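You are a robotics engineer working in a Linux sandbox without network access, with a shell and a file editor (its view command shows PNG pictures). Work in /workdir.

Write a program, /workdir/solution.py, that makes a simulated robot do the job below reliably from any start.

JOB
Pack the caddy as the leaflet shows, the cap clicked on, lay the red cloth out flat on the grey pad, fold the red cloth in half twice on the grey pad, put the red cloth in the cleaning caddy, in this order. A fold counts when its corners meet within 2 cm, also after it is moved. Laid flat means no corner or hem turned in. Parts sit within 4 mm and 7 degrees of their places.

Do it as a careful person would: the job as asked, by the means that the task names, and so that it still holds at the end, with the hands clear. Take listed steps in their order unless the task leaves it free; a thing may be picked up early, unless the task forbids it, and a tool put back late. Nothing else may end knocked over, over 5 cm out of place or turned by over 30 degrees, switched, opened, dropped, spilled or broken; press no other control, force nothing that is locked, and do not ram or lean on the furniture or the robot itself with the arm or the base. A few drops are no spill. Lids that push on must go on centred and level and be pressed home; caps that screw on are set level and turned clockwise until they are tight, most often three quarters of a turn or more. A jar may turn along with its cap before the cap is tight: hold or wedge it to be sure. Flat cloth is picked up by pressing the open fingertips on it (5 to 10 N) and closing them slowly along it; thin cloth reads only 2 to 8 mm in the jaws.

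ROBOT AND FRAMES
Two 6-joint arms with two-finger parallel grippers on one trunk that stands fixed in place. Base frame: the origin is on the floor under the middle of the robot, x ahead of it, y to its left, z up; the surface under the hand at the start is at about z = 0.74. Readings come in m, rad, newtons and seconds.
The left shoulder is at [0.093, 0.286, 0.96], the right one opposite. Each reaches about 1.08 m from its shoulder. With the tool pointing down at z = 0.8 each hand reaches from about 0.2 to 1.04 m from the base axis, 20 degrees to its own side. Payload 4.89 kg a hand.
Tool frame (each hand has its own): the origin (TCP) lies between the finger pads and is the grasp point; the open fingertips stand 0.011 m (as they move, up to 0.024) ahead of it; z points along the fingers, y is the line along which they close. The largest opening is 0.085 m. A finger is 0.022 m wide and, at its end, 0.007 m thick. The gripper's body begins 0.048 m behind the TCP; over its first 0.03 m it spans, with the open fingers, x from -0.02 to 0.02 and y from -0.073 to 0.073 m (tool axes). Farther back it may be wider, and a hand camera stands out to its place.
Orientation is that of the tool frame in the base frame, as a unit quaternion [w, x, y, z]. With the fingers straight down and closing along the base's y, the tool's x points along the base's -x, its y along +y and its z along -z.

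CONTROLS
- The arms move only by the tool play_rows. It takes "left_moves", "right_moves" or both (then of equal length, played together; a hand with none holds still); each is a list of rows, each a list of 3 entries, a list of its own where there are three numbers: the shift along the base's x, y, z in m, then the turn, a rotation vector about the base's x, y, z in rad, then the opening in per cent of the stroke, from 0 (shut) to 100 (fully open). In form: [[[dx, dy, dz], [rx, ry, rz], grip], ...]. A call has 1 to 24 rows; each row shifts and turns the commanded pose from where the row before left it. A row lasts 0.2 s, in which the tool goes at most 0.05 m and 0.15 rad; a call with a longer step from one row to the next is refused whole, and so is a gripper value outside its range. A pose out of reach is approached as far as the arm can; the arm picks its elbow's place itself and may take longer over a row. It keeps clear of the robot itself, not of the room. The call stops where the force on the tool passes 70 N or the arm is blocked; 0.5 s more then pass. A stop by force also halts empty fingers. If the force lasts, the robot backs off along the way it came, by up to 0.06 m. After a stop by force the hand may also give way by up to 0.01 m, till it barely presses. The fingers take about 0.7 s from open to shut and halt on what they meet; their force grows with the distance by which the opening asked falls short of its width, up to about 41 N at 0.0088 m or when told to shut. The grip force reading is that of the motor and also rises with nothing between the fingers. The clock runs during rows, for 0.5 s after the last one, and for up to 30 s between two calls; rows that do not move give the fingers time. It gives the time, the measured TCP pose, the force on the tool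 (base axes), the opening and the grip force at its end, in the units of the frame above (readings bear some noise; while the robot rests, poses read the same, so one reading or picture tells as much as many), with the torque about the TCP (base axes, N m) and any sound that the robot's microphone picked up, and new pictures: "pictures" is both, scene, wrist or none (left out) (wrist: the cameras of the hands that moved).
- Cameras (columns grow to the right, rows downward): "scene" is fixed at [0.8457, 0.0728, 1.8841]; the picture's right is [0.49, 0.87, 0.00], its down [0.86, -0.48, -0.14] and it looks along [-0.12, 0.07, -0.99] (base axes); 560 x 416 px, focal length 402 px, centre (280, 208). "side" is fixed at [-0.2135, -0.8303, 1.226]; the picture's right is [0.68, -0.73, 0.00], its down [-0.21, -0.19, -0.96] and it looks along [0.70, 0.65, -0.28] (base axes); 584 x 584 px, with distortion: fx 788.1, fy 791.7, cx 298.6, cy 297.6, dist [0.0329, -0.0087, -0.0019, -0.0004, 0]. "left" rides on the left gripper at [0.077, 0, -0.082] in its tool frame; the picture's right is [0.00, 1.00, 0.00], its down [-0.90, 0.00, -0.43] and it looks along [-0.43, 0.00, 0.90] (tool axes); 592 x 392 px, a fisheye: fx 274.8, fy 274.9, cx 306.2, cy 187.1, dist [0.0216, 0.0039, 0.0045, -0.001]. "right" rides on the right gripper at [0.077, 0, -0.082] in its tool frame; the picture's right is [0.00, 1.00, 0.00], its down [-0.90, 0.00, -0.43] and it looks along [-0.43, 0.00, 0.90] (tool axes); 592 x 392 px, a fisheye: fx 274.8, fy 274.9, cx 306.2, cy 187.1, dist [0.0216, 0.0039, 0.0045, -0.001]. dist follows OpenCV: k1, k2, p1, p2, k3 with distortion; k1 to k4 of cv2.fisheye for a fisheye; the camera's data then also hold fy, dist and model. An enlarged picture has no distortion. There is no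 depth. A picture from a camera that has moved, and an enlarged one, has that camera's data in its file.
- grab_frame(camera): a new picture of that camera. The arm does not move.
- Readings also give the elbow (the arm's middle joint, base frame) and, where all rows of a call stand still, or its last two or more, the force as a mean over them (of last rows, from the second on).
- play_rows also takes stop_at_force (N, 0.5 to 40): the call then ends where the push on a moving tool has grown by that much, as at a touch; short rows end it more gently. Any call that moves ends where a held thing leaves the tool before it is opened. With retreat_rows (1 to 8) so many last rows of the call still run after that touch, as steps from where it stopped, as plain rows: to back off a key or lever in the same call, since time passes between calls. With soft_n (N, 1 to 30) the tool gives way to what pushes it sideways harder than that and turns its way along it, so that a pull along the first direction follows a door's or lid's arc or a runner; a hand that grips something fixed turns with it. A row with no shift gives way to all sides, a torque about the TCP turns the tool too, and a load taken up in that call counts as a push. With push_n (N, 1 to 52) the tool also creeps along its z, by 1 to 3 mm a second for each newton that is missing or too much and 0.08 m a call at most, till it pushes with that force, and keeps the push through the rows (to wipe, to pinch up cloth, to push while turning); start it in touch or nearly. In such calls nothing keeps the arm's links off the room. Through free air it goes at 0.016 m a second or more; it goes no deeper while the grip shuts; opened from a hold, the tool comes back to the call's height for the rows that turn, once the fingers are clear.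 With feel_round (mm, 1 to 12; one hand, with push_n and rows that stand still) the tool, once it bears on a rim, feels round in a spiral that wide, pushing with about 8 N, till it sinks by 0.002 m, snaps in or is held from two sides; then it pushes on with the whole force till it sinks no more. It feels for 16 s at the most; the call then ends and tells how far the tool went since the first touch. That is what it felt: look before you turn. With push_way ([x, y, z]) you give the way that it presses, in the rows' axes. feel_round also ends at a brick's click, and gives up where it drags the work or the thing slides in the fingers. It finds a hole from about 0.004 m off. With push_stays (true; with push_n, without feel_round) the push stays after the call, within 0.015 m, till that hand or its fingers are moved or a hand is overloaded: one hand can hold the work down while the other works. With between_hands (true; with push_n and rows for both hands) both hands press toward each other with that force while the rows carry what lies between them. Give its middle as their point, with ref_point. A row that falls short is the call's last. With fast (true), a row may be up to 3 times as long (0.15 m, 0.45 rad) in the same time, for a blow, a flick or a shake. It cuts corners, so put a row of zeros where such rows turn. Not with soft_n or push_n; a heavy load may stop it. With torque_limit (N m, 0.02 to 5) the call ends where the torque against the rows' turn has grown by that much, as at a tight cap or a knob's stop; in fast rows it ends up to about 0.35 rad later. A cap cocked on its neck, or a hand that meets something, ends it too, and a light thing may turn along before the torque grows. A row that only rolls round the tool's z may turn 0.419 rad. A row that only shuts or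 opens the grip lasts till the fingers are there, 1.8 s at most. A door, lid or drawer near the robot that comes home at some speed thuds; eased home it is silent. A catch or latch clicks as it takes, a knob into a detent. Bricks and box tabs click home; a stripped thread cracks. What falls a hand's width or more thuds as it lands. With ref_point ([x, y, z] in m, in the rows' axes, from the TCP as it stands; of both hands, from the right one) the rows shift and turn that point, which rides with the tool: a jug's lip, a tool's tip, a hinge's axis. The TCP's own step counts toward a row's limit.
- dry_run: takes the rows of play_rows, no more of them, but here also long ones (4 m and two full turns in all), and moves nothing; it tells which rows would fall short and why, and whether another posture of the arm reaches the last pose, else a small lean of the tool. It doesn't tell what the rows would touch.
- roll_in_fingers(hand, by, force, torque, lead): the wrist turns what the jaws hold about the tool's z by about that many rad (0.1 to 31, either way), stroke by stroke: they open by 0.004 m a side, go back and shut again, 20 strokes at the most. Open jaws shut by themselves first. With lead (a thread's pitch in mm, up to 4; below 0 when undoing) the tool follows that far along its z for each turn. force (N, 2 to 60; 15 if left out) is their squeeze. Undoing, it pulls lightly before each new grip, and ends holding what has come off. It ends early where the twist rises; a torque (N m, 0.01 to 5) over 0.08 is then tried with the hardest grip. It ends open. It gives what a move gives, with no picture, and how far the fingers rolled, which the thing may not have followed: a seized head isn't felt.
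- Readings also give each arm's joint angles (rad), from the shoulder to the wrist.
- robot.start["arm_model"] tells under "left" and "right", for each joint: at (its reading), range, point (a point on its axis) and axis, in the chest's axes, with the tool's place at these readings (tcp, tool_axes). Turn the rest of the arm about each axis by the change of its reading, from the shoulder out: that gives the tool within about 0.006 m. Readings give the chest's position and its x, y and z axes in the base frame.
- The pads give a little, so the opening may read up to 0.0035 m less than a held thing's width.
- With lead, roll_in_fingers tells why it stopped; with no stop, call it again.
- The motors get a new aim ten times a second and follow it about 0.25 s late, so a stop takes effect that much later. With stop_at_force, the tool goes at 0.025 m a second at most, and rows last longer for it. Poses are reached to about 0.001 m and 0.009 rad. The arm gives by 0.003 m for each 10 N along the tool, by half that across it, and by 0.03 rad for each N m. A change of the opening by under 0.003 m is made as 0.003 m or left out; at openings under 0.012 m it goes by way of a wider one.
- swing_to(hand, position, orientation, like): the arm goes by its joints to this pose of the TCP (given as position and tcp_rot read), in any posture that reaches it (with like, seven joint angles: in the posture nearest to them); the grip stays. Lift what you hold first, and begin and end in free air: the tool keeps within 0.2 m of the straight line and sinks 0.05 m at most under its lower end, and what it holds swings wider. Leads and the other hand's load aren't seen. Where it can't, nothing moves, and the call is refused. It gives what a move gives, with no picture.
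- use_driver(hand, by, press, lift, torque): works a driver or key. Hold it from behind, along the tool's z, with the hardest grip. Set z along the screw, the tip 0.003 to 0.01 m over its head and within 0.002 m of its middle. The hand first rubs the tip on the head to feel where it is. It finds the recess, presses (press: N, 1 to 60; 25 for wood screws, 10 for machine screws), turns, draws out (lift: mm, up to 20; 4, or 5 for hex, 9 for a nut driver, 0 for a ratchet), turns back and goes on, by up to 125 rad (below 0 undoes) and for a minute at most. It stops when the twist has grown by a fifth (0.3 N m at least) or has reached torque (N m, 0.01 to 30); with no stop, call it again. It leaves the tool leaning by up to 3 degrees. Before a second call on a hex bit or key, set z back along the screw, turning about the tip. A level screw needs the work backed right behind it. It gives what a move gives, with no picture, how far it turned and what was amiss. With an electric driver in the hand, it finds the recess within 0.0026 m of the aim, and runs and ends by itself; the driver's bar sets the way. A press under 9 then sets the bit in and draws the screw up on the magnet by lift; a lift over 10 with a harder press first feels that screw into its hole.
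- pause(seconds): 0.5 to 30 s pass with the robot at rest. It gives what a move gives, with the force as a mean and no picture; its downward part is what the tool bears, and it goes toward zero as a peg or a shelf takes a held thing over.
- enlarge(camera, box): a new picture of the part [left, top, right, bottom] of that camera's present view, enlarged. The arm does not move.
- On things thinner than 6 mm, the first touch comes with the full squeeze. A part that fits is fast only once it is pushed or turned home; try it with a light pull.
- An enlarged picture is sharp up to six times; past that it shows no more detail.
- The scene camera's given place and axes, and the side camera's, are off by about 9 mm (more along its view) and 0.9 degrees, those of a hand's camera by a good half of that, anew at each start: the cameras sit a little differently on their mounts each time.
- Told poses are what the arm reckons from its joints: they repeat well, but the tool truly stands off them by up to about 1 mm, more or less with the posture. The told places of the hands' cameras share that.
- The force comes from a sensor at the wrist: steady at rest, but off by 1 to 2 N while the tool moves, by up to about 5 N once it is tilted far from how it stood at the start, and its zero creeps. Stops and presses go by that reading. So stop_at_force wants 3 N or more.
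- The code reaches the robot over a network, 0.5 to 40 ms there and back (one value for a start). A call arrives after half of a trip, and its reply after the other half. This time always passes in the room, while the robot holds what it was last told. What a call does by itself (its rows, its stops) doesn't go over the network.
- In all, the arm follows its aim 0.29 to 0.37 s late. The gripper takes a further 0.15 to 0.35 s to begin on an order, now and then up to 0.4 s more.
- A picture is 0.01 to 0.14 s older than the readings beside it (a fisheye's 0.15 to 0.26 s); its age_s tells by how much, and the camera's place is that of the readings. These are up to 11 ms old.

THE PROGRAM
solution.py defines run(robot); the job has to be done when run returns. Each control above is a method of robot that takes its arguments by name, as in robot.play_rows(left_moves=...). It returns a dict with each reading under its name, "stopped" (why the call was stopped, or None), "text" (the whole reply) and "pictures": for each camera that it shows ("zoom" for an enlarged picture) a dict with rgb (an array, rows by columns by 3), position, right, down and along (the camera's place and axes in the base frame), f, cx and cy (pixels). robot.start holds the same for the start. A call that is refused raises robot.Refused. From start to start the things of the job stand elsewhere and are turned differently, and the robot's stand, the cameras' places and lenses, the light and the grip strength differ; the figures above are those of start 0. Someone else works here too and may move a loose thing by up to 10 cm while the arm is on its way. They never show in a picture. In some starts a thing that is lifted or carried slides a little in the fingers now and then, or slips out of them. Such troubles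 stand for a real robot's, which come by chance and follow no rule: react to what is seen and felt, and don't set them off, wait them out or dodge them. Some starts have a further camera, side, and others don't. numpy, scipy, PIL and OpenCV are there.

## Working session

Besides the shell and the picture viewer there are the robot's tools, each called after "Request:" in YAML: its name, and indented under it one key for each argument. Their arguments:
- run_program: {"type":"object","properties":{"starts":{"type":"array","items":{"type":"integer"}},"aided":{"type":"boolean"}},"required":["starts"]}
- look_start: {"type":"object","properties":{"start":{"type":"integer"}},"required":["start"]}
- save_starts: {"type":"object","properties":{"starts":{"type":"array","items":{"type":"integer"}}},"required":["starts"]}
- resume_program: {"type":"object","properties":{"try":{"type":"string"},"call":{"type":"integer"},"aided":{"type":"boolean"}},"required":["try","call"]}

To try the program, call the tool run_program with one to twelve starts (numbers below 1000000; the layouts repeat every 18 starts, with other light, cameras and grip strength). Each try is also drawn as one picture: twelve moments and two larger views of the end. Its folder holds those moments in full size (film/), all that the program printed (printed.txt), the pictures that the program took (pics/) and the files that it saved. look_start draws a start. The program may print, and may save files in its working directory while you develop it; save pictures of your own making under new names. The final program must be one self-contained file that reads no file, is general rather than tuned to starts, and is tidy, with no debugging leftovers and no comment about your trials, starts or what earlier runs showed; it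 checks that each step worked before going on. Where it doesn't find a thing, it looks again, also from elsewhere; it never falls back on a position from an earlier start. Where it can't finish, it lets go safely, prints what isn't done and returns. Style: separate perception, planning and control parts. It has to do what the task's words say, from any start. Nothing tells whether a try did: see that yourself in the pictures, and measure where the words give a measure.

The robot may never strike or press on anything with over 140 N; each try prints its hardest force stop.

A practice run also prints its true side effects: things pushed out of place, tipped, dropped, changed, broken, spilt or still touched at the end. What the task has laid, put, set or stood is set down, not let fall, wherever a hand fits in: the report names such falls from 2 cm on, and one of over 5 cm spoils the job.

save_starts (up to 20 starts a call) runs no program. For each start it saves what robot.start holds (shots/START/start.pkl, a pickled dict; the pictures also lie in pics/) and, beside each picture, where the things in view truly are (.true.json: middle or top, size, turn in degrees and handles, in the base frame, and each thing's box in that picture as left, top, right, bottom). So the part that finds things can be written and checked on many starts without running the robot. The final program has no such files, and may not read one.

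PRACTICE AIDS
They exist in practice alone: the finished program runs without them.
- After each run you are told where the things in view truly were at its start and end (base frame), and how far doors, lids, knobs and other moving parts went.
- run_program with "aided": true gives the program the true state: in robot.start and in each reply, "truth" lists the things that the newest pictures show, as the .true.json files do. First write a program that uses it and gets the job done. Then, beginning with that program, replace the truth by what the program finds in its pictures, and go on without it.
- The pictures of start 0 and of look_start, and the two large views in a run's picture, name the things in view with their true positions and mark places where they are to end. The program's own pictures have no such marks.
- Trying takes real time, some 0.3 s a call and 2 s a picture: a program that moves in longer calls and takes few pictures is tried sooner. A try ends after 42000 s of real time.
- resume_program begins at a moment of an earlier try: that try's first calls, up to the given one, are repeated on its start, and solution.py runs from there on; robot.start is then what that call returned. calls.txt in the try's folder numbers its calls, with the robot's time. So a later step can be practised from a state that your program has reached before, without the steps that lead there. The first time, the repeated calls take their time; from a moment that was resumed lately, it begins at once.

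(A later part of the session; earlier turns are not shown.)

Request:
run_program:
  starts: [36,37,38,39]
  aided: true

```text
start 36: the program ran to its end; ended at 978 s after 720 calls; force stops 0; side effects: none; picture: runs/043_start36/film.png
truly, at the start (base frame, m): mister bottle middle [0.941, 0.324, 0.803], turned 94.0 degrees; felt eraser middle [1.09, 0.382, 0.782], turned -89.0 degrees; dusting brush middle [0.65, 0.346, 0.748], turned 19.0 degrees; mister cap middle [0.953, 0.391, 0.756], turned -151.0 degrees; red cloth middle [0.791, 0.266, 0.763], its own corners [[0.757, 0.362, 0.745], [0.829, 0.303, 0.746], [0.745, 0.141, 0.745], [0.738, 0.3, 0.745]], 21% lying open; grey pad top [0.78, 0.015, 0.744], turned -90.0 degrees; cleaning caddy top [0.739, -0.295, 0.746], turned -90.0 degrees; cleaning caddy middle [0.77, -0.295, 0.761], turned -90.0 degrees
truly, at the end (base frame, m): mister bottle middle [0.874, -0.228, 0.811], turned 114.0 degrees; felt eraser middle [0.803, -0.231, 0.777], turned 27.0 degrees; dusting brush middle [0.65, 0.346, 0.748], turned 19.0 degrees; mister cap middle [0.874, -0.228, 0.864], turned -138.0 degrees; red cloth middle [0.791, 0.266, 0.763], its own corners [[0.757, 0.362, 0.745], [0.829, 0.303, 0.746], [0.745, 0.141, 0.745], [0.738, 0.3, 0.745]], 21% lying open; grey pad top [0.78, 0.015, 0.744], turned -90.0 degrees; cleaning caddy top [0.739, -0.295, 0.746], turned -90.0 degrees
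Giving up, as the felt eraser is not packed: the felt eraser is not to be seen.
Not done: pack the felt eraser, pack the dusting brush, lay the cloth flat, fold it once, fold it again, put it in the caddy.

start 37: the program ran to its end; ended at 1907 s after 872 calls; force stops 0; side effects: cd cloth is still touched; picture: runs/043_start37/film.png
truly, at the start (base frame, m): mister bottle middle [0.873, 0.126, 0.803], turned -28.0 degrees; felt eraser middle [0.895, 0.226, 0.782], turned 117.0 degrees; dusting brush middle [0.643, 0.143, 0.748], turned -9.0 degrees; mister cap middle [1.01, 0.216, 0.756], turned -95.0 degrees; red cloth middle [0.766, 0.156, 0.76], its own corners [[0.742, 0.245, 0.741], [0.815, 0.197, 0.743], [0.712, 0.036, 0.746], [0.723, 0.21, 0.745]], 25% lying open; grey pad top [0.78, -0.135, 0.744], turned -90.0 degrees; cleaning caddy top [0.739, -0.445, 0.746], turned -90.0 degrees; cleaning caddy middle [0.77, -0.445, 0.761], turned -90.0 degrees
truly, at the end (base frame, m): mister bottle middle [0.876, -0.378, 0.811], turned 8.0 degrees; felt eraser middle [0.876, -0.448, 0.79], turned -90.0 degrees; dusting brush middle [0.875, -0.518, 0.816], turned 90.0 degrees; mister cap middle [0.876, -0.378, 0.864], turned 97.0 degrees; red cloth middle [0.75, -0.113, 0.752], its own corners [[0.697, -0.032, 0.754], [0.704, -0.032, 0.753], [0.709, -0.03, 0.745], [0.704, -0.035, 0.755]], 22% lying open; grey pad top [0.78, -0.135, 0.744], turned -90.0 degrees; cleaning caddy top [0.738, -0.445, 0.746], turned -90.0 degrees; cleaning caddy middle [0.77, -0.445, 0.761], turned -90.0 degrees; caddy leaflet middle [1.152, -0.062, 0.873], turned -86.0 degrees
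Starting afresh with the cloth, as the fingers did not catch both layers.
Starting afresh with the cloth, as the fold is not neat: its sides measure [144, 184, 170, 151] mm.
Not done: fold it again, put it in the caddy.

start 38: the program ran to its end; ended at 697 s after 402 calls; force stops 0; side effects: cd cloth on the floor; picture: runs/043_start38/film.png
truly, at the start (base frame, m): mister bottle middle [0.909, 0.217, 0.803], turned 104.0 degrees; felt eraser middle [0.918, 0.321, 0.782], turned 35.0 degrees; dusting brush middle [0.65, 0.216, 0.748], turned 7.0 degrees; mister cap middle [0.862, 0.388, 0.756], turned -33.0 degrees; red cloth middle [0.778, 0.311, 0.758], its own corners [[0.756, 0.39, 0.741], [0.832, 0.36, 0.742], [0.735, 0.175, 0.741], [0.736, 0.346, 0.753]], 23% lying open; grey pad top [0.78, -0.035, 0.744], turned -90.0 degrees; cleaning caddy top [0.739, -0.345, 0.746], turned -90.0 degrees; cleaning caddy middle [0.77, -0.345, 0.761], turned -90.0 degrees
truly, at the end (base frame, m): mister bottle middle [0.876, -0.278, 0.811], turned 152.0 degrees; felt eraser middle [0.876, -0.348, 0.79], turned -89.0 degrees; dusting brush middle [0.875, -0.417, 0.816], turned 90.0 degrees; mister cap middle [0.876, -0.278, 0.864], turned 11.0 degrees; red cloth middle [0.599, 0.046, 0.012], its own corners [[0.523, 0.103, 0.019], [0.671, 0.188, 0.008], [0.494, -0.024, 0.001], [0.526, -0.081, 0.02]], 34% lying open; grey pad top [0.78, -0.035, 0.744], turned -90.0 degrees; cleaning caddy top [0.739, -0.345, 0.746], turned -90.0 degrees
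Trying again, as the cloth is not to be seen.
Starting afresh with the cloth, as the cloth is not to be seen.
Starting afresh with the cloth, as the cloth is not to be seen.
Starting afresh with the cloth, as the cloth is not to be seen.
Starting afresh with the cloth, as the cloth is not to be seen.
Starting afresh with the cloth, as the cloth is not to be seen.
Starting afresh with the cloth, as the cloth is not to be seen.
Starting afresh with the cloth, as the cloth is not to be seen.
Giving up, as the cloth does not come out right.
Not done: lay the cloth flat, fold it once, fold it again, put it in the caddy.

start 39: the program ran to its end; ended at 1137 s after 823 calls; force stops 0; side effects: none; picture: runs/043_start39/film.png
truly, at the start (base frame, m): mister bottle middle [0.936, 0.342, 0.803], turned -80.0 degrees; felt eraser middle [0.865, 0.233, 0.782], turned -20.0 degrees; dusting brush middle [0.635, 0.234, 0.748], turned 0.0 degrees; mister cap middle [0.938, 0.273, 0.756], turned 91.0 degrees; red cloth middle [0.752, 0.245, 0.761], its own corners [[0.73, 0.343, 0.741], [0.803, 0.286, 0.745], [0.703, 0.123, 0.745], [0.709, 0.281, 0.741]], 24% lying open; grey pad top [0.78, -0.035, 0.744], turned -90.0 degrees; cleaning caddy top [0.739, -0.345, 0.746], turned -90.0 degrees; cleaning caddy middle [0.77, -0.345, 0.761], turned -90.0 degrees
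truly, at the end (base frame, m): mister bottle middle [0.876, -0.277, 0.811], turned 123.0 degrees; felt eraser middle [0.628, 0.015, 0.756], turned 178.0 degrees; dusting brush middle [0.635, 0.234, 0.748], turned 0.0 degrees; mister cap middle [0.876, -0.277, 0.864], turned -56.0 degrees; red cloth middle [0.752, 0.245, 0.761], its own corners [[0.73, 0.343, 0.741], [0.803, 0.286, 0.745], [0.703, 0.123, 0.745], [0.709, 0.281, 0.741]], 24% lying open; grey pad top [0.78, -0.035, 0.744], turned -90.0 degrees; cleaning caddy top [0.739, -0.345, 0.746], turned -90.0 degrees
Giving up, as the felt eraser is not packed: the felt eraser is not to be seen.
Not done: pack the felt eraser, pack the dusting brush, lay the cloth flat, fold it once, fold it again, put it in the caddy.
```

```bash
cd /workdir/runs; ls 043_start36 | head -50; echo; cat 043_start36/log.txt | cut -c1-260 | head -120
```

```text
calls.txt
cp_begin.pkl
cp_bottle.pkl
cp_cap.pkl
film
film.png
log.txt
pics
printed.txt
solution.py

START -1 /workdir/runs/043_start36 [0.566, -0.0493, 1.8689] {'rel1': (0.045, -0.003), 'rel2': (0.04, 0.012), 'bite': 0.07, 'aside': 0.038}
    t2.5 9  l [0.4502 0.5001 1.05  ] gap 85.3 gf 0 F [ 0.3 -0.5 -0.1] r [ 0.4497 -0.5001  1.0503] gap 85.3 gf 0 F [0.4 0.7 0.4]  
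    t7.1 12  l [0.6121 0.1008 0.9423] gap 85.3 gf 0 F [ 0.6  1.2 -0.1]  
    t11.8 14  l [0.8002 0.0539 1.0178] gap 85.3 gf 0 F [-0.3 -0.2  1. ]  
    t16.2 13  l [0.7323 0.0479 1.0138] gap 85.3 gf 0 F [-0.1 -0.6 -0.2]  
    t20.5 13  l [ 0.7712 -0.0076  1.0173] gap 85.3 gf 0 F [-0.5  0.1 -0.8]  
    t24.2 10  l [0.7582 0.0626 1.0156] gap 85.3 gf 0 F [ 0.7  1.8 -1.5]  
    t30.0 20  l [0.4502 0.5009 1.0497] gap 85.3 gf 0 F [ 0.4  0.  -0.2]  
    t33.4 13  r [ 0.6158 -0.063   0.9412] gap 85.3 gf 0 F [ 0.2 -1.2 -0.2]  
    t37.7 13  r [ 0.8208 -0.0567  1.0041] gap 85.3 gf 0 F [-0.2  0.1  0.5]  
    t42.0 13  r [ 0.7333 -0.0035  1.0122] gap 85.3 gf 0 F [0.2 0.2 0.4]  
    t45.8 10  r [0.7236 0.0804 1.0036] gap 85.3 gf 0 F [-0.2  0.2 -0.1]  
    t50.1 13  r [ 0.761  -0.0196  1.0143] gap 85.3 gf 0 F [-0.5  0.1 -0.3]  
calibrated [0.7801 0.0148 0.7448] [0.95 0.93 0.9  0.93 0.94 0.96 0.91 0.93 0.93 0.94]
    t56.2 19  r [ 0.7005 -0.0444  0.8091] gap 0.0 gf 15 F [-0.2  0.7  0.7]  
    t58.3 7 {'stop_at_force': 4.0} r [ 0.7002 -0.0448  0.7744] gap 0.0 gf 16 F [0.2 0.2 0.6]  
    t60.7 14 {'stop_at_force': 3.0} r [ 0.7002 -0.0446  0.7682] gap 0.0 gf 16 F [-0.1 -0.4  1. ] STOP stopped in row 10 (right hand): the force on the tool changed by as much as was asked; the commanded pose now lies on the row's li 
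    t61.5 1  r [ 0.6996 -0.0453  0.8091] gap 0.0 gf 15 F [-0.2 -0.2 -0.2]  
touched [0.7802 0.0147 0.7442]
    t65.7 16  r [ 0.4493 -0.4997  1.05  ] gap 0.0 gf 16 F [0.1 0.2 0. ]  
CHECKPOINT begin t 66.7 pics 12 real 86
  spot mister bottle scene 0.88 [0.9421 0.3235 0.8032]
  spot felt eraser scene 0.87 [1.0919 0.3814 0.7827]
  spot dusting brush scene 0.77 [0.651  0.349  0.7482]
  spot mister cap scene 0.95 [0.9546 0.3907 0.7562]
overview caddy err [-0.2 -0.6 -0.5] yaw -0.1/-90.0 heap (array([0.78  , 0.2454, 0.7702]), array([0.1163, 0.0488, 0.03  ])) 
    mister bottle err [ 1.1 -0.5  0.2] tilt 0.0/0 
    felt eraser err [ 1.9 -0.6  0.7] tilt 0.0/0 
    dusting brush err [1.  3.  0.2] tilt 90.0/90 
    mister cap err [ 1.6 -0.3  0.2] tilt 0.0/0
mister bottle left [0.9421 0.3235 0.8032] [ 0.8749 -0.2278  0.8105] 3.4 0.042 0.019
    t74.0 17  l [0.933  0.3784 0.9081] gap 62.3 gf 0 F [-0.5  2.1 -3.6]  
  check mister bottle 0.84 err [-0.9 -0.6  0.2] tilt 0.0/0
  joint 2 err [-0.6 -0.9  0.2] tilt 0.0/0
    t76.2 2  l [0.9309 0.3786 0.8615] gap 62.3 gf 0 F [-0.1  2.2 -3.1]  
  check mister bottle 0.87 err [-1.  -1.   0.2] tilt 0.0/0
  joint 3 err [-0.8 -1.   0.2] tilt 0.0/0
    t78.2 1  l [0.9318 0.3692 0.8555] gap 62.3 gf 0 F [-0.5  2.2 -2.9]  
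    t81.2 12 {'stop_at_force': 8.0} l [0.9408 0.3252 0.8168] gap 62.3 gf 0 F [ 0.1  1.8 -3. ]  
    t83.3 1  l [0.9407 0.3252 0.817 ] gap 40.3 gf 19 F [-0.3  2.  -2.9]  
  held mister bottle err [ 0.1 -0.8  0.2] tilt 0.5/0
    t84.8 4  l [0.9407 0.3246 0.861 ] gap 40.3 gf 20 F [-0.8  1.5 -4.8]  
    t89.8 17  l [ 0.8731 -0.2253  0.8947] gap 40.3 gf 19 F [ 0.2  2.3 -3.2]  
  caddy 0.98 err [-1.3 -0.2  0.4] yaw -0.1/-90.0
    t92.7 1  l [ 0.8725 -0.2253  0.8888] gap 40.3 gf 20 F [ 0.3  2.3 -3.1]  
    t94.7 7 {'stop_at_force': 4.0} l [ 0.8729 -0.2256  0.8641] gap 40.3 gf 19 F [ 0.   2.7 -2.6]  
    t97.1 9 {'stop_at_force': 4.0} l [ 0.8723 -0.2255  0.8519] gap 40.3 gf 19 F [ 0.2  2.4 -3.4]  
  lowered False 26.7
    t99.0 6 {'stop_at_force': 12.0} l [ 0.8729 -0.2258  0.8312] gap 40.3 gf 19 F [ 0.1  2.3 -2.3]  
    t101.0 7 {'stop_at_force': 8.0} l [ 0.8726 -0.2261  0.8252] gap 40.3 gf 20 F [-0.2  2.   4.4]  
  down 0.0
    t103.1 1  l [ 0.8727 -0.226   0.8252] gap 56.5 gf 0 F [-0.1  2.1 -2. ]  
    t104.5 4  l [ 0.8456 -0.1789  0.865 ] gap 56.5 gf 0 F [ 0.3  2.2 -2.5]  
    t109.7 22  l [0.4494 0.5009 1.0499] gap 56.5 gf 0 F [ 0.1 -0.4 -0.2]  
    t113.1 13  r [ 0.8217 -0.2341  0.938 ] gap 85.3 gf 0 F [ 0.4 -1.4  0.3]  
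  caddy 0.83 err [-0.1  0.1  0.4] yaw -0.1/-90.0
  seated mister bottle [np.float64(0.78), np.float64(0.66), np.float64(0.24)] [ 0.7399 -0.546  -0.9661] 0.004 err [ 1.7  0.5 -0.5] tilt 0.2/0
CHECKPOINT bottle t 114.1 pics 23 real 172
    t117.6 13  r [ 0.4492 -0.499   1.0499] gap 85.3 gf 0 F [-0.1  0.3  0.2]  
  spot felt eraser scene 0.86 [1.0919 0.3814 0.7827]
  spot dusting brush scene 0.73 [0.6501 0.35   0.7482]
  spot dusting brush scene 0.73 [0.6501 0.35   0.7482]
  spot mister cap scene 0.94 [0.9545 0.391  0.7562]
overview caddy err [-0.1 -0.8 -0.7] yaw -0.1/-90.0 heap (array([0.7795, 0.248 , 0.7702]), array([0.1156, 0.0478, 0.03  ])) 
    felt eraser err [ 1.9 -0.6  0.7] tilt 0.0/0 
    dusting brush err [0.1 4.  0.2] tilt 90.0/90 
    mister cap err [ 1.5 -0.   0.2] tilt 0.0/0
    t124.3 14  l [0.9369 0.3921 0.8748] gap 85.3 gf 0 F [ 0.   0.2 -0.6]  
  check mister cap 0.98 err [ 0.8 -0.3  0.2] tilt 0.0/0
  joint 2 err [ 1.2 -0.2  0.2] tilt 0.0/0
  hollow 0.0 0.9
mister cap left [0.9542 0.3908 0.7562] [ 0.875  -0.2279  0.8633] 4.4 0.029 0.008
    t132.7 18  l [0.9351 0.4527 0.9081] gap 49.3 gf 0 F [ 0.2  2.1 -3.1]  
  check mister cap 0.93 err [-0.1  0.1  0.2] tilt 0.0/0
  joint 3 err [ 0.6 -0.3  0.2] tilt 0.0/0
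    t135.1 3  l [0.9341 0.453  0.8128] gap 49.3 gf 0 F [ 0.3  1.9 -2.3]  
  check mister cap 0.88 err [-0.3  0.   0.2] tilt 0.0/0
  joint 3 err [-0.1 -0.1  0.2] tilt 0.0/0
    t137.1 1  l [0.9361 0.4457 0.806 ] gap 49.3 gf 0 F [-0.7  2.4 -2.6]  
    t140.2 12 {'stop_at_force': 8.0} l [0.9499 0.4013 0.7674] gap 49.3 gf 0 F [ 0.   2.6 -2.3]  
    t142.2 1  l [0.9498 0.4013 0.7674] gap 28.8 gf 20 F [ 0.   2.8 -2.3]  
  held mister cap err [ 0.  -0.1  0.2] tilt 0.2/0
    t143.7 4  l [0.9498 0.4012 0.8127] gap 28.8 gf 20 F [-0.7  2.6 -3.3]  
    t148.0 18  l [ 0.8699 -0.2189  0.9352] gap 28.8 gf 20 F [ 0.2  2.9 -1.5]  
  caddy 0.99 err [-1.2  0.  -0.1] yaw -0.1/-90.0
    t149.9 1  l [ 0.8683 -0.2177  0.9316] gap 28.8 gf 20 F [-0.1  2.3 -1.9]  
    t151.9 7 {'stop_at_force': 4.0} l [ 0.8683 -0.2174  0.9058] gap 28.8 gf 21 F [ 0.4  2.5 -2. ]  
    t154.4 9 {'stop_at_force': 4.0} l [ 0.8685 -0.2174  0.8936] gap 28.8 gf 20 F [ 0.1  2.3 -1.8]  
  lowered False 18.5
    t156.7 4 {'stop_at_force': 12.0} l [ 0.8683 -0.2178  0.8819] gap 28.8 gf 20 F [ 0.4  2.1 -2.5]  
    t159.2 8 {'stop_at_force': 8.0} l [ 0.8682 -0.2183  0.8772] gap 28.8 gf 20 F [ 0.5  1.8 -0.5] STOP stopped in row 8 (left hand): the force on the tool changed by as much as was asked; the commanded pose now lies on the row's line 
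  down 2.1
    t161.3 1  l [ 0.8682 -0.218   0.8756] gap 42.8 gf 0 F [ 0.   2.6 -1.6]  
    t162.8 4  l [ 0.8418 -0.1717  0.9207] gap 42.8 gf 0 F [-0.1  2.2 -2.1]  
    t167.7 21  l [0.4486 0.4998 1.0504] gap 42.8 gf 0 F [-0.2 -0.4  0. ]  
    t171.9 13  r [ 0.8226 -0.2342  0.9898] gap 85.3 gf 0 F [ 0.4 -1.  -0.1]  
  caddy 0.98 err [0.2 0.4 0.2] yaw -0.1/-90.0
  seated mister cap [np.float64(0.99), np.float64(1.0), np.float64(0.46)] [-0.6281 -0.413   0.3159] 0.008 err [ 0.7 -0.3 -0.5] tilt 0.5/0
    t175.7 2  r [ 0.8758 -0.2267  0.9635] gap 0.0 gf 16 F [0.1 0.2 0.1]  
  caddy 0.97 err [-0.2  0.6  0.4] yaw -0.1/-90.0
    t177.8 2  r [ 0.8742 -0.2271  0.9396] gap 0.0 gf 16 F [ 0.7 -0.2  0.5]  
    t179.8 7 {'stop_at_force': 4.0} r [ 0.8748 -0.2259  0.912 ] gap 0.0 gf 16 F [0.2 0.4 0.5]  
    t181.8 7 {'stop_at_force': 4.0} r [ 0.8756 -0.2264  0.9053] gap 0.0 gf 11 F [ 0.  -0.3  1.4] STOP stopped in row 7 (right hand): the force on the tool changed by as much as was asked; the commanded pose now lies on the row's lin 
    t183.6 6 {'push_n': 20.0} r [ 0.8763 -0.2264  0.9039] gap 0.0 gf 11 F [-1.4 -0.7 18.8]  ['heard: snap']
    t185.1 4  r [ 0.8746 -0.2267  0.9531] gap 0.0 gf 16 F [ 0.3 -0.1 -0.4]  
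    t186.8 2  r [ 0.8222 -0.2342  0.9903] gap 85.0 gf 0 F [ 1.1 -0.8  0. ]  
  caddy 0.98 err [-0.1  0.6  0.4] yaw -0.1/-90.0
  seated mister cap [np.float64(0.99), np.float64(0.99), np.float64(0.34)] [-0.7108 -0.7644 -0.5908] 0.004 err [ 0.3  0.6 -0.2] tilt 0.2/0
CHECKPOINT cap t 187.8 pics 36 real 345
    t191.3 13  r [ 0.4502 -0.5005  1.0499] gap 85.0 gf 0 F [0.2 0.4 0.6]  
  spot felt eraser scene 0.86 [1.0919 0.3814 0.7827]
  spot dusting brush scene 0.77 [0.6501 0.3501 0.7482]
  spot dusting brush scene 0.77 [0.6501 0.3501 0.7482]
overview caddy err [-0.1 -0.6 -0.6] yaw -0.1/-90.0 heap (array([0.7805, 0.2481, 0.7702]), array([0.1154, 0.0494, 0.03  ])) 
    felt eraser err [ 1.9 -0.6  0.7] tilt 0.0/0 
    dusting brush err [0.1 4.1 0.2] tilt 90.0/90
felt eraser left [1.0919 0.3814 0.7827] [ 0.6801 -0.0051  0.7867] 3.3 0.025 0.019
    t201.9 17  l [1.0437 0.3794 0.91  ] gap 46.1 gf 0 F [-0.4  1.2  0.5]  
  check felt eraser 0.96 err [ 1.  -0.1  0.7] tilt 0.0/0
  joint 2 err [ 2.2 -0.3  0.7] tilt 0.0/0
```

View /workdir/runs/043_start36/film.png

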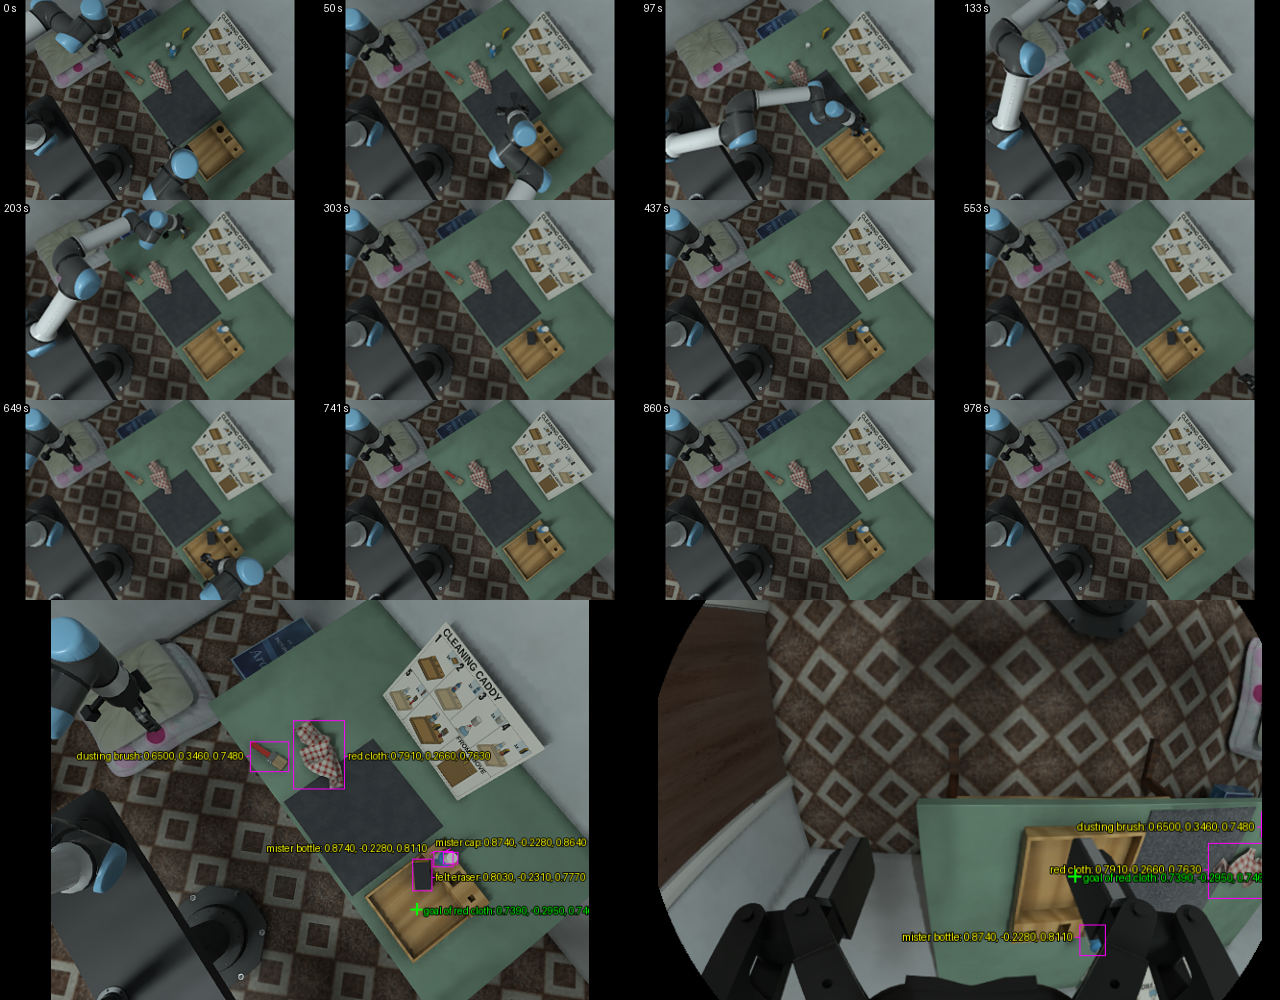

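```bash
cd /workdir/runs; cat 043_start36/log.txt | cut -c1-240 | sed -n 120,200p
```

```text
  joint 2 err [ 2.2 -0.3  0.7] tilt 0.0/0
    t204.3 2  l [1.0447 0.382  0.866 ] gap 46.1 gf 0 F [0.1 1.6 1.3]  
  check felt eraser 0.94 err [ 1.2 -0.2  0.7] tilt 0.0/0
  joint 3 err [ 2.  -0.3  0.7] tilt 0.0/0
    t207.1 1  l [1.051  0.3813 0.856 ] gap 46.1 gf 0 F [0.2 1.5 0.9]  
    t211.0 12 {'stop_at_force': 8.0} l [1.0888 0.3813 0.8126] gap 46.1 gf 0 F [0.  1.2 0.8]  
    t213.3 1  l [1.0893 0.381  0.8131] gap 17.3 gf 21 F [-0.3  1.9  0.9]  
  held felt eraser err [ 2.1 -1.   0.7] tilt 0.2/0
    t214.7 4  l [1.089  0.3811 0.8572] gap 17.3 gf 21 F [-0.4  1.3  0.3]  
    t218.6 16  l [ 0.6777 -0.003   0.8624] gap 17.3 gf 21 F [ 0.5  1.9 -0.4]  
    t221.5 11 {'stop_at_force': 4.0} l [ 0.6776 -0.0038  0.8215] gap 17.3 gf 20 F [0.1 1.9 0. ]  
    t223.0 7 {'stop_at_force': 3.0} l [ 0.6782 -0.0041  0.8166] gap 17.3 gf 21 F [0.4 2.  0.9] STOP stopped in row 5 (left hand): the force on the tool changed by as much as was asked; the commanded pose now lies on the row's line 
    t224.5 1  l [ 0.6782 -0.0041  0.8165] gap 45.4 gf 0 F [0.1 2.  0.1]  
    t225.9 4  l [0.639  0.0187 0.8701] gap 45.4 gf 0 F [ 0.8  1.5 -0.6]  
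felt eraser right [ 0.6801 -0.0051  0.7867] [ 0.8749 -0.2988  0.7899] 2.2 0.045 0.019
    t230.3 15  l [0.4493 0.4997 1.0504] gap 45.4 gf 0 F [ 0.6 -0.2 -0.3]  
    t234.2 16  r [0.6857 0.0062 0.9144] gap 64.8 gf 0 F [-0.1 -0.5  0. ]  
  check felt eraser 0.98 err [-1.  -0.2  0.7] tilt 0.0/0
  joint 1 err [-1.1 -0.2  0.7] tilt 0.0/0
    t236.2 1  r [0.6859 0.0056 0.8836] gap 64.8 gf 0 F [ 0.  -0.5  0.6]  
  check felt eraser 0.99 err [-1.3 -0.4  0.7] tilt 0.0/0
  joint 2 err [-1.2 -0.3  0.7] tilt 0.0/0
    t238.1 1  r [0.6837 0.0043 0.8741] gap 64.8 gf 0 F [ 0.2 -0.3  1. ]  
    t241.4 13 {'stop_at_force': 8.0} r [ 0.6783 -0.0048  0.8137] gap 64.8 gf 0 F [ 0.4 -0.1  0.7]  
    t243.2 1  r [ 0.6786 -0.0047  0.8161] gap 31.3 gf 18 F [0.  0.2 5. ]  
  held felt eraser err [-1.6 -0.   0.7] tilt 0.1/0
    t244.7 4  r [ 0.6784 -0.005   0.8583] gap 31.3 gf 18 F [ 0.1 -0.3 -0.4]  
    t250.2 26  r [ 0.8437 -0.2936  0.904 ] gap 21.6 gf 0 F [-0.7  1.1 -0.1] STOP stopped in row 24 (right hand): the held thing left the tool; the commanded pose is now the measured one 
TROUBLE stopped in row 24 (right hand): the held thing left the tool; the commanded pose is now the measured one
    t251.2 1  r [ 0.8437 -0.2937  0.9038] gap 36.7 gf 0 F [-0.2  0.9 -0.5]  
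    t252.7 4  r [ 0.8442 -0.3054  0.9724] gap 36.7 gf 0 F [-0.2  0.7 -0.5]  
    t256.1 14  r [ 0.4495 -0.5     1.0495] gap 36.7 gf 0 F [0.4 0.1 0. ]  
  spot dusting brush scene 0.75 [0.6501 0.3501 0.7482]
  spot dusting brush scene 0.75 [0.6501 0.3501 0.7482]
overview caddy err [-0.1 -0.7 -0.7] yaw -0.1/-90.0 heap (array([0.782 , 0.2485, 0.7702]), array([0.1146, 0.0498, 0.03  ])) 
    dusting brush err [0.1 4.1 0.2] tilt 90.0/90
    t261.6 12  r [ 0.8228 -0.3012  0.9152] gap 85.3 gf 0 F [ 0.6 -0.3  0. ]  
  caddy 1.0 err [0.1 0.3 0.2] yaw -0.1/-90.0
  seated felt eraser [np.float64(0.05), np.float64(0.03), np.float64(0.02)] [ 0.091  -1.2933 -0.3083] 0.076 err [ 72.2 -68.2  13.4] tilt 1.4/69
    t265.9 12  r [ 0.4505 -0.4993  1.0493] gap 85.3 gf 0 F [-0.3  0.5  0.3]  
  on the caddy 0.0 None
    t269.2 8  l [0.6634 0.317  1.0372] gap 85.3 gf 0 F [-1.  -0.3 -0.9]  
  spot felt eraser left 0.0 None
    t272.3 5  l [0.8454 0.3194 1.0242] gap 85.3 gf 0 F [-0.3 -0.2 -0.1]  
  spot felt eraser left 0.0 None
    t275.9 9  l [0.6667 0.0325 1.0384] gap 85.3 gf 0 F [-0.5 -0.1  0. ]  
  spot felt eraser left 0.35 [ 0.8327 -0.2104  0.7687]
    t278.7 5  l [0.8259 0.0589 1.0139] gap 85.3 gf 0 F [-0.3 -0.1 -0.1]  
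  spot felt eraser left 0.0 None
    t283.7 16  l [0.449  0.5006 1.0501] gap 85.3 gf 0 F [-0.3 -0.1 -0.3]  
    t286.1 8  r [ 0.6619 -0.2883  1.0359] gap 85.3 gf 0 F [-0.2  0.5 -0.1]  
  spot felt eraser right 0.0 None
    t289.7 5  r [ 0.8439 -0.2932  1.0233] gap 85.3 gf 0 F [0.2 0.5 0.2]  
  spot felt eraser right 0.0 None
    t294.0 12  r [ 0.4504 -0.4989  1.0495] gap 85.3 gf 0 F [0.2 0.5 0.4]  
    t296.1 6  l [0.6653 0.5533 1.0364] gap 85.3 gf 0 F [-1.  -0.2 -0.9]  
  spot felt eraser left 0.0 None
    t298.9 5  l [0.8486 0.5424 1.0242] gap 85.3 gf 0 F [-0.3  0.1 -0.2]  
  spot felt eraser left 0.0 None
    t302.9 11  l [0.4495 0.5003 1.0497] gap 85.3 gf 0 F [ 0.2 -0.1  0.3]  
    t304.9 6  r [ 0.6632 -0.5241  1.0353] gap 85.3 gf 0 F [-0.6  1.3 -0.1]  
  spot felt eraser right 0.0 None
    t307.8 5  r [ 0.8468 -0.5156  1.023 ] gap 85.3 gf 0 F [0.  0.1 0. ]  
  spot felt eraser right 0.0 None
TROUBLE the felt eraser is not to be seen
    t309.7 1  r [ 0.8464 -0.5157  1.0233] gap 85.3 gf 0 F [-0.2  0.2 -0.1]  
    t312.0 4  r [ 0.8469 -0.5165  1.0922] gap 85.3 gf 0 F [ 0.6  0.4 -0.1]  
    t314.9 11  r [ 0.4492 -0.4993  1.0503] gap 85.3 gf 0 F [0.5 0.2 0. ]  
  spot dusting brush scene 0.77 [0.6501 0.35   0.7482]
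  spot dusting brush scene 0.77 [0.6501 0.35   0.7482]
overview caddy err [-0.1 -0.7 -0.7] yaw -0.1/-90.0 heap (array([0.781 , 0.2483, 0.7702]), array([0.1151, 0.0491, 0.03  ])) 
    dusting brush err [0.1 4.  0.2] tilt 90.0/90
    t320.9 12  r [ 0.8232 -0.302   0.9172] gap 85.3 gf 0 F [ 0.4 -0.8  0. ]  
  caddy 1.0 err [0.3 0.2 0.2] yaw -0.1/-90.0
  seated felt eraser [np.float64(0.04), np.float64(0.04), np.float64(0.02)] [ 0.1268 -1.2379 -0.4366] 0.071 err [ 72.5 -68.2  13.3] tilt 0.8/69
    t325.4 12  r [ 0.4494 -0.4995  1.0501] gap 85.3 gf 0 F [0.7 0.7 0.2]  
  on the caddy 0.0 None
    t329.6 8  l [0.6628 0.3187 1.0381] gap 85.3 gf 0 F [-0.1 -0.3 -0.4]  
  spot felt eraser left 0.0 None
    t332.5 5  l [0.8449 0.3196 1.0241] gap 85.3 gf 0 F [-0.1  0.1  0. ]  
  spot felt eraser left 0.0 None
```

```bash
cd /workdir/runs; grep -n "CHECKPOINT cap" 043_start39/log.txt; awk '/CHECKPOINT cap/{f=1} f' 043_start39/log.txt | cut -c1-240 | head -90
```

```text
196:CHECKPOINT cap t 301.2 pics 54 real 583
CHECKPOINT cap t 301.2 pics 54 real 583
    t304.5 12  r [ 0.4502 -0.4996  1.0491] gap 85.1 gf 0 F [ 0.4 -1.   0.6]  
  spot felt eraser scene 0.86 [0.8647 0.2338 0.7825]
  spot dusting brush scene 0.82 [0.6346 0.2374 0.748 ]
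overview caddy err [ 0.1 -1.  -0.4] yaw 0.0/-90.0 heap (array([0.736 , 0.2281, 0.77  ]), array([0.1185, 0.0499, 0.03  ])) 
    felt eraser err [-0.3  0.8  0.5] tilt 0.0/0 
    dusting brush err [-0.4  3.4 -0. ] tilt 90.0/90
felt eraser left [0.8647 0.2338 0.7825] [0.6796 0.0046 0.7865] 2.1 0.045 0.019
    t315.2 14  l [0.8759 0.2301 0.9092] gap 65.1 gf 0 F [ 0.7  0.2 -0.2]  
  check felt eraser 0.96 err [-1.5 -0.5  0.5] tilt 0.0/0
  joint 2 err [-1.2 -0.4  0.5] tilt 0.0/0
    t317.2 1  l [0.8756 0.2278 0.8802] gap 65.1 gf 0 F [0.5 0.4 0.2]  
  check felt eraser 0.99 err [-1.6 -0.5  0.5] tilt 0.0/0
  joint 3 err [-1.4 -0.5  0.5] tilt 0.0/0
    t319.3 1  l [0.874  0.229  0.8691] gap 65.1 gf 0 F [ 0.   0.4 -0.4]  
    t322.3 12 {'stop_at_force': 8.0} l [0.8644 0.2321 0.8107] gap 65.1 gf 0 F [ 0.2  0.  -0.1]  
    t324.7 1  l [0.8647 0.2322 0.8126] gap 32.5 gf 18 F [-0.2  0.4  3.8]  
  held felt eraser err [-1.4 -0.5  0.5] tilt 0.2/0
    t326.1 4  l [0.864  0.2325 0.8555] gap 31.8 gf 17 F [ 0.7  0.2 -1.2]  
    t328.9 10  l [0.681  0.0035 0.8622] gap 22.7 gf 0 F [ 0.6  0.3 -0.2] STOP stopped in row 10 (left hand): the held thing left the tool; the commanded pose is now the measured one ['heard: thud']
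TROUBLE stopped in row 10 (left hand): the held thing left the tool; the commanded pose is now the measured one
    t329.9 1  l [0.6811 0.0037 0.8623] gap 38.1 gf 0 F [ 0.4  0.5 -0.1]  
    t331.4 4  l [0.6937 0.0043 0.931 ] gap 38.1 gf 0 F [-0.1  0.5 -0.9]  
    t335.0 15  l [0.4501 0.4987 1.0491] gap 38.1 gf 0 F [ 0.5 -0.2  0.1]  
  spot dusting brush scene 0.8 [0.6346 0.2374 0.748 ]
overview caddy err [ 0.2 -1.  -0.4] yaw 0.0/-90.0 heap (array([0.7365, 0.2284, 0.77  ]), array([0.1182, 0.0497, 0.03  ])) 
    dusting brush err [-0.4  3.4 -0. ] tilt 90.0/90
    t341.0 12  r [ 0.8231 -0.3491  0.9165] gap 85.1 gf 0 F [ 0.5 -0.6  0. ]  
  caddy 0.99 err [-0.3 -0.5  0.5] yaw 0.0/-90.0
  seated felt eraser [np.float64(0.05), np.float64(0.05), np.float64(0.05)] [ 0.0048 -0.3815 -0.115 ] 0.022 err [ 246.7 -363.8   34.9] tilt 0.2/90
    t346.2 12  r [ 0.4509 -0.5003  1.0492] gap 85.1 gf 0 F [ 1.1 -0.7  0.2]  
  on the caddy 0.0 None
    t349.8 9  l [0.6627 0.2703 1.0374] gap 85.1 gf 0 F [ 0.3  0.9 -0.6]  
  spot felt eraser left 0.0 None
    t352.5 5  l [0.8456 0.274  1.0247] gap 85.1 gf 0 F [ 0.  -0.1 -0.2]  
  spot felt eraser left 0.0 None
    t356.2 9  l [ 0.6678 -0.0159  1.0379] gap 85.1 gf 0 F [ 1.3 -0.2 -0.9]  
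  spot felt eraser left 0.0 None
    t359.1 5  l [0.8278 0.015  1.0133] gap 85.1 gf 0 F [ 0.5 -0.5  0.2]  
  spot felt eraser left 0.0 None
    t364.3 17  l [0.4495 0.4989 1.0504] gap 85.1 gf 0 F [ 0.7 -0.1  0.2]  
    t366.7 8  r [ 0.6621 -0.3355  1.0359] gap 85.1 gf 0 F [ 0.7 -0.7  0.4]  
  spot felt eraser right 0.0 None
    t369.8 5  r [ 0.8437 -0.3366  1.0229] gap 85.1 gf 0 F [ 0.7 -0.6  0.5]  
  spot felt eraser right 0.0 None
    t374.1 12  r [ 0.4506 -0.4998  1.0504] gap 85.1 gf 0 F [ 0.7 -0.6  0. ]  
    t376.1 6  l [0.6636 0.5066 1.0368] gap 84.7 gf 0 F [ 0.3  0.5 -0.2]  
  spot felt eraser left 0.0 None
    t379.9 5  l [0.8462 0.4988 1.0237] gap 85.1 gf 0 F [0.5 0.6 0.5]  
  spot felt eraser left 0.0 None
    t384.7 11  l [0.451  0.4993 1.0507] gap 85.1 gf 0 F [ 0.7 -0.1 -0.7]  
    t386.6 6  r [ 0.6657 -0.5709  1.0366] gap 85.1 gf 0 F [ 0.7 -1.2  0.2]  
  spot felt eraser right 0.0 None
    t390.2 5  r [ 0.8475 -0.561   1.0224] gap 85.1 gf 0 F [ 1.2 -0.8  0.5]  
  spot felt eraser right 0.0 None
TROUBLE the felt eraser is not to be seen
    t393.1 1  r [ 0.8472 -0.5595  1.0224] gap 85.1 gf 0 F [ 1.  -0.8 -0.2]  
    t394.5 4  r [ 0.8474 -0.5597  1.0916] gap 85.1 gf 0 F [ 1.2 -0.5 -0.6]  
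    t397.4 11  r [ 0.4498 -0.5007  1.0498] gap 85.1 gf 0 F [ 0.8 -0.8 -0.3]  
  spot dusting brush scene 0.82 [0.6346 0.2374 0.748 ]
overview caddy err [ 0.2 -1.  -0.4] yaw -0.0/-90.0 heap (array([0.7365, 0.2284, 0.77  ]), array([0.1182, 0.0497, 0.03  ])) 
    dusting brush err [-0.4  3.4 -0. ] tilt 90.0/90
    t402.3 12  r [ 0.822  -0.3476  0.9171] gap 85.1 gf 0 F [ 0.4 -0.3  0.4]  
  caddy 1.0 err [-0.5 -0.2  0.3] yaw -0.0/-90.0
  seated felt eraser [np.float64(0.07), np.float64(0.05), np.float64(0.05)] [ 0.0115 -0.1808  0.0372] 0.011 err [ 246.5 -363.4   34.8] tilt 0.2/90
    t406.6 12  r [ 0.4504 -0.5003  1.0499] gap 85.1 gf 0 F [ 0.9 -0.6  0.1]  
  on the caddy 0.0 None
    t410.2 9  l [0.6624 0.2701 1.0369] gap 85.1 gf 0 F [0.3 1.  0. ]  
  spot felt eraser left 0.0 None
    t413.2 5  l [0.8447 0.2749 1.024 ] gap 84.7 gf 0 F [ 0.   0.4 -0.4]  
  spot felt eraser left 0.0 None
    t416.8 9  l [ 0.6678 -0.0155  1.037 ] gap 85.1 gf 0 F [ 0.2  0.6 -0.5]  
  spot felt eraser left 0.0 None
    t419.6 5  l [0.8269 0.0153 1.0136] gap 85.1 gf 0 F [0.1 0.2 0.5]  
  spot felt eraser left 0.0 None
    t424.8 17  l [0.4495 0.4995 1.0512] gap 85.1 gf 0 F [ 0.4  0.2 -0.2]  
    t427.9 8  r [ 0.6613 -0.3364  1.0376] gap 85.1 gf 0 F [ 0.6 -0.8 -0.3]  
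  spot felt eraser right 0.0 None
    t430.7 5  r [ 0.8448 -0.3365  1.0234] gap 85.1 gf 0 F [ 0.8 -0.6  0.7]  
  spot felt eraser right 0.0 None
    t435.8 12  r [ 0.4517 -0.4994  1.05  ] gap 85.1 gf 0 F [ 1.3 -0.5  0.4]  
    t438.5 6  l [0.6614 0.5077 1.0379] gap 85.1 gf 0 F [ 0.  -0.3  0.6]  
  spot felt eraser left 0.0 None
    t441.4 5  l [0.8469 0.4972 1.0237] gap 85.1 gf 0 F [ 0.4  0.1 -0.5]  
  spot felt eraser left 0.0 None
    t446.3 11  l [0.4514 0.4998 1.0499] gap 85.1 gf 0 F [ 0.7 -0.2  0.5]  
    t448.1 6  r [ 0.6652 -0.5705  1.0366] gap 85.1 gf 0 F [ 0.1 -0.8 -0.3]  
  spot felt eraser right 0.0 None
    t451.8 5  r [ 0.8471 -0.5605  1.0228] gap 85.1 gf 0 F [ 0.9 -0.2  0. ]  
  spot felt eraser right 0.0 None
```

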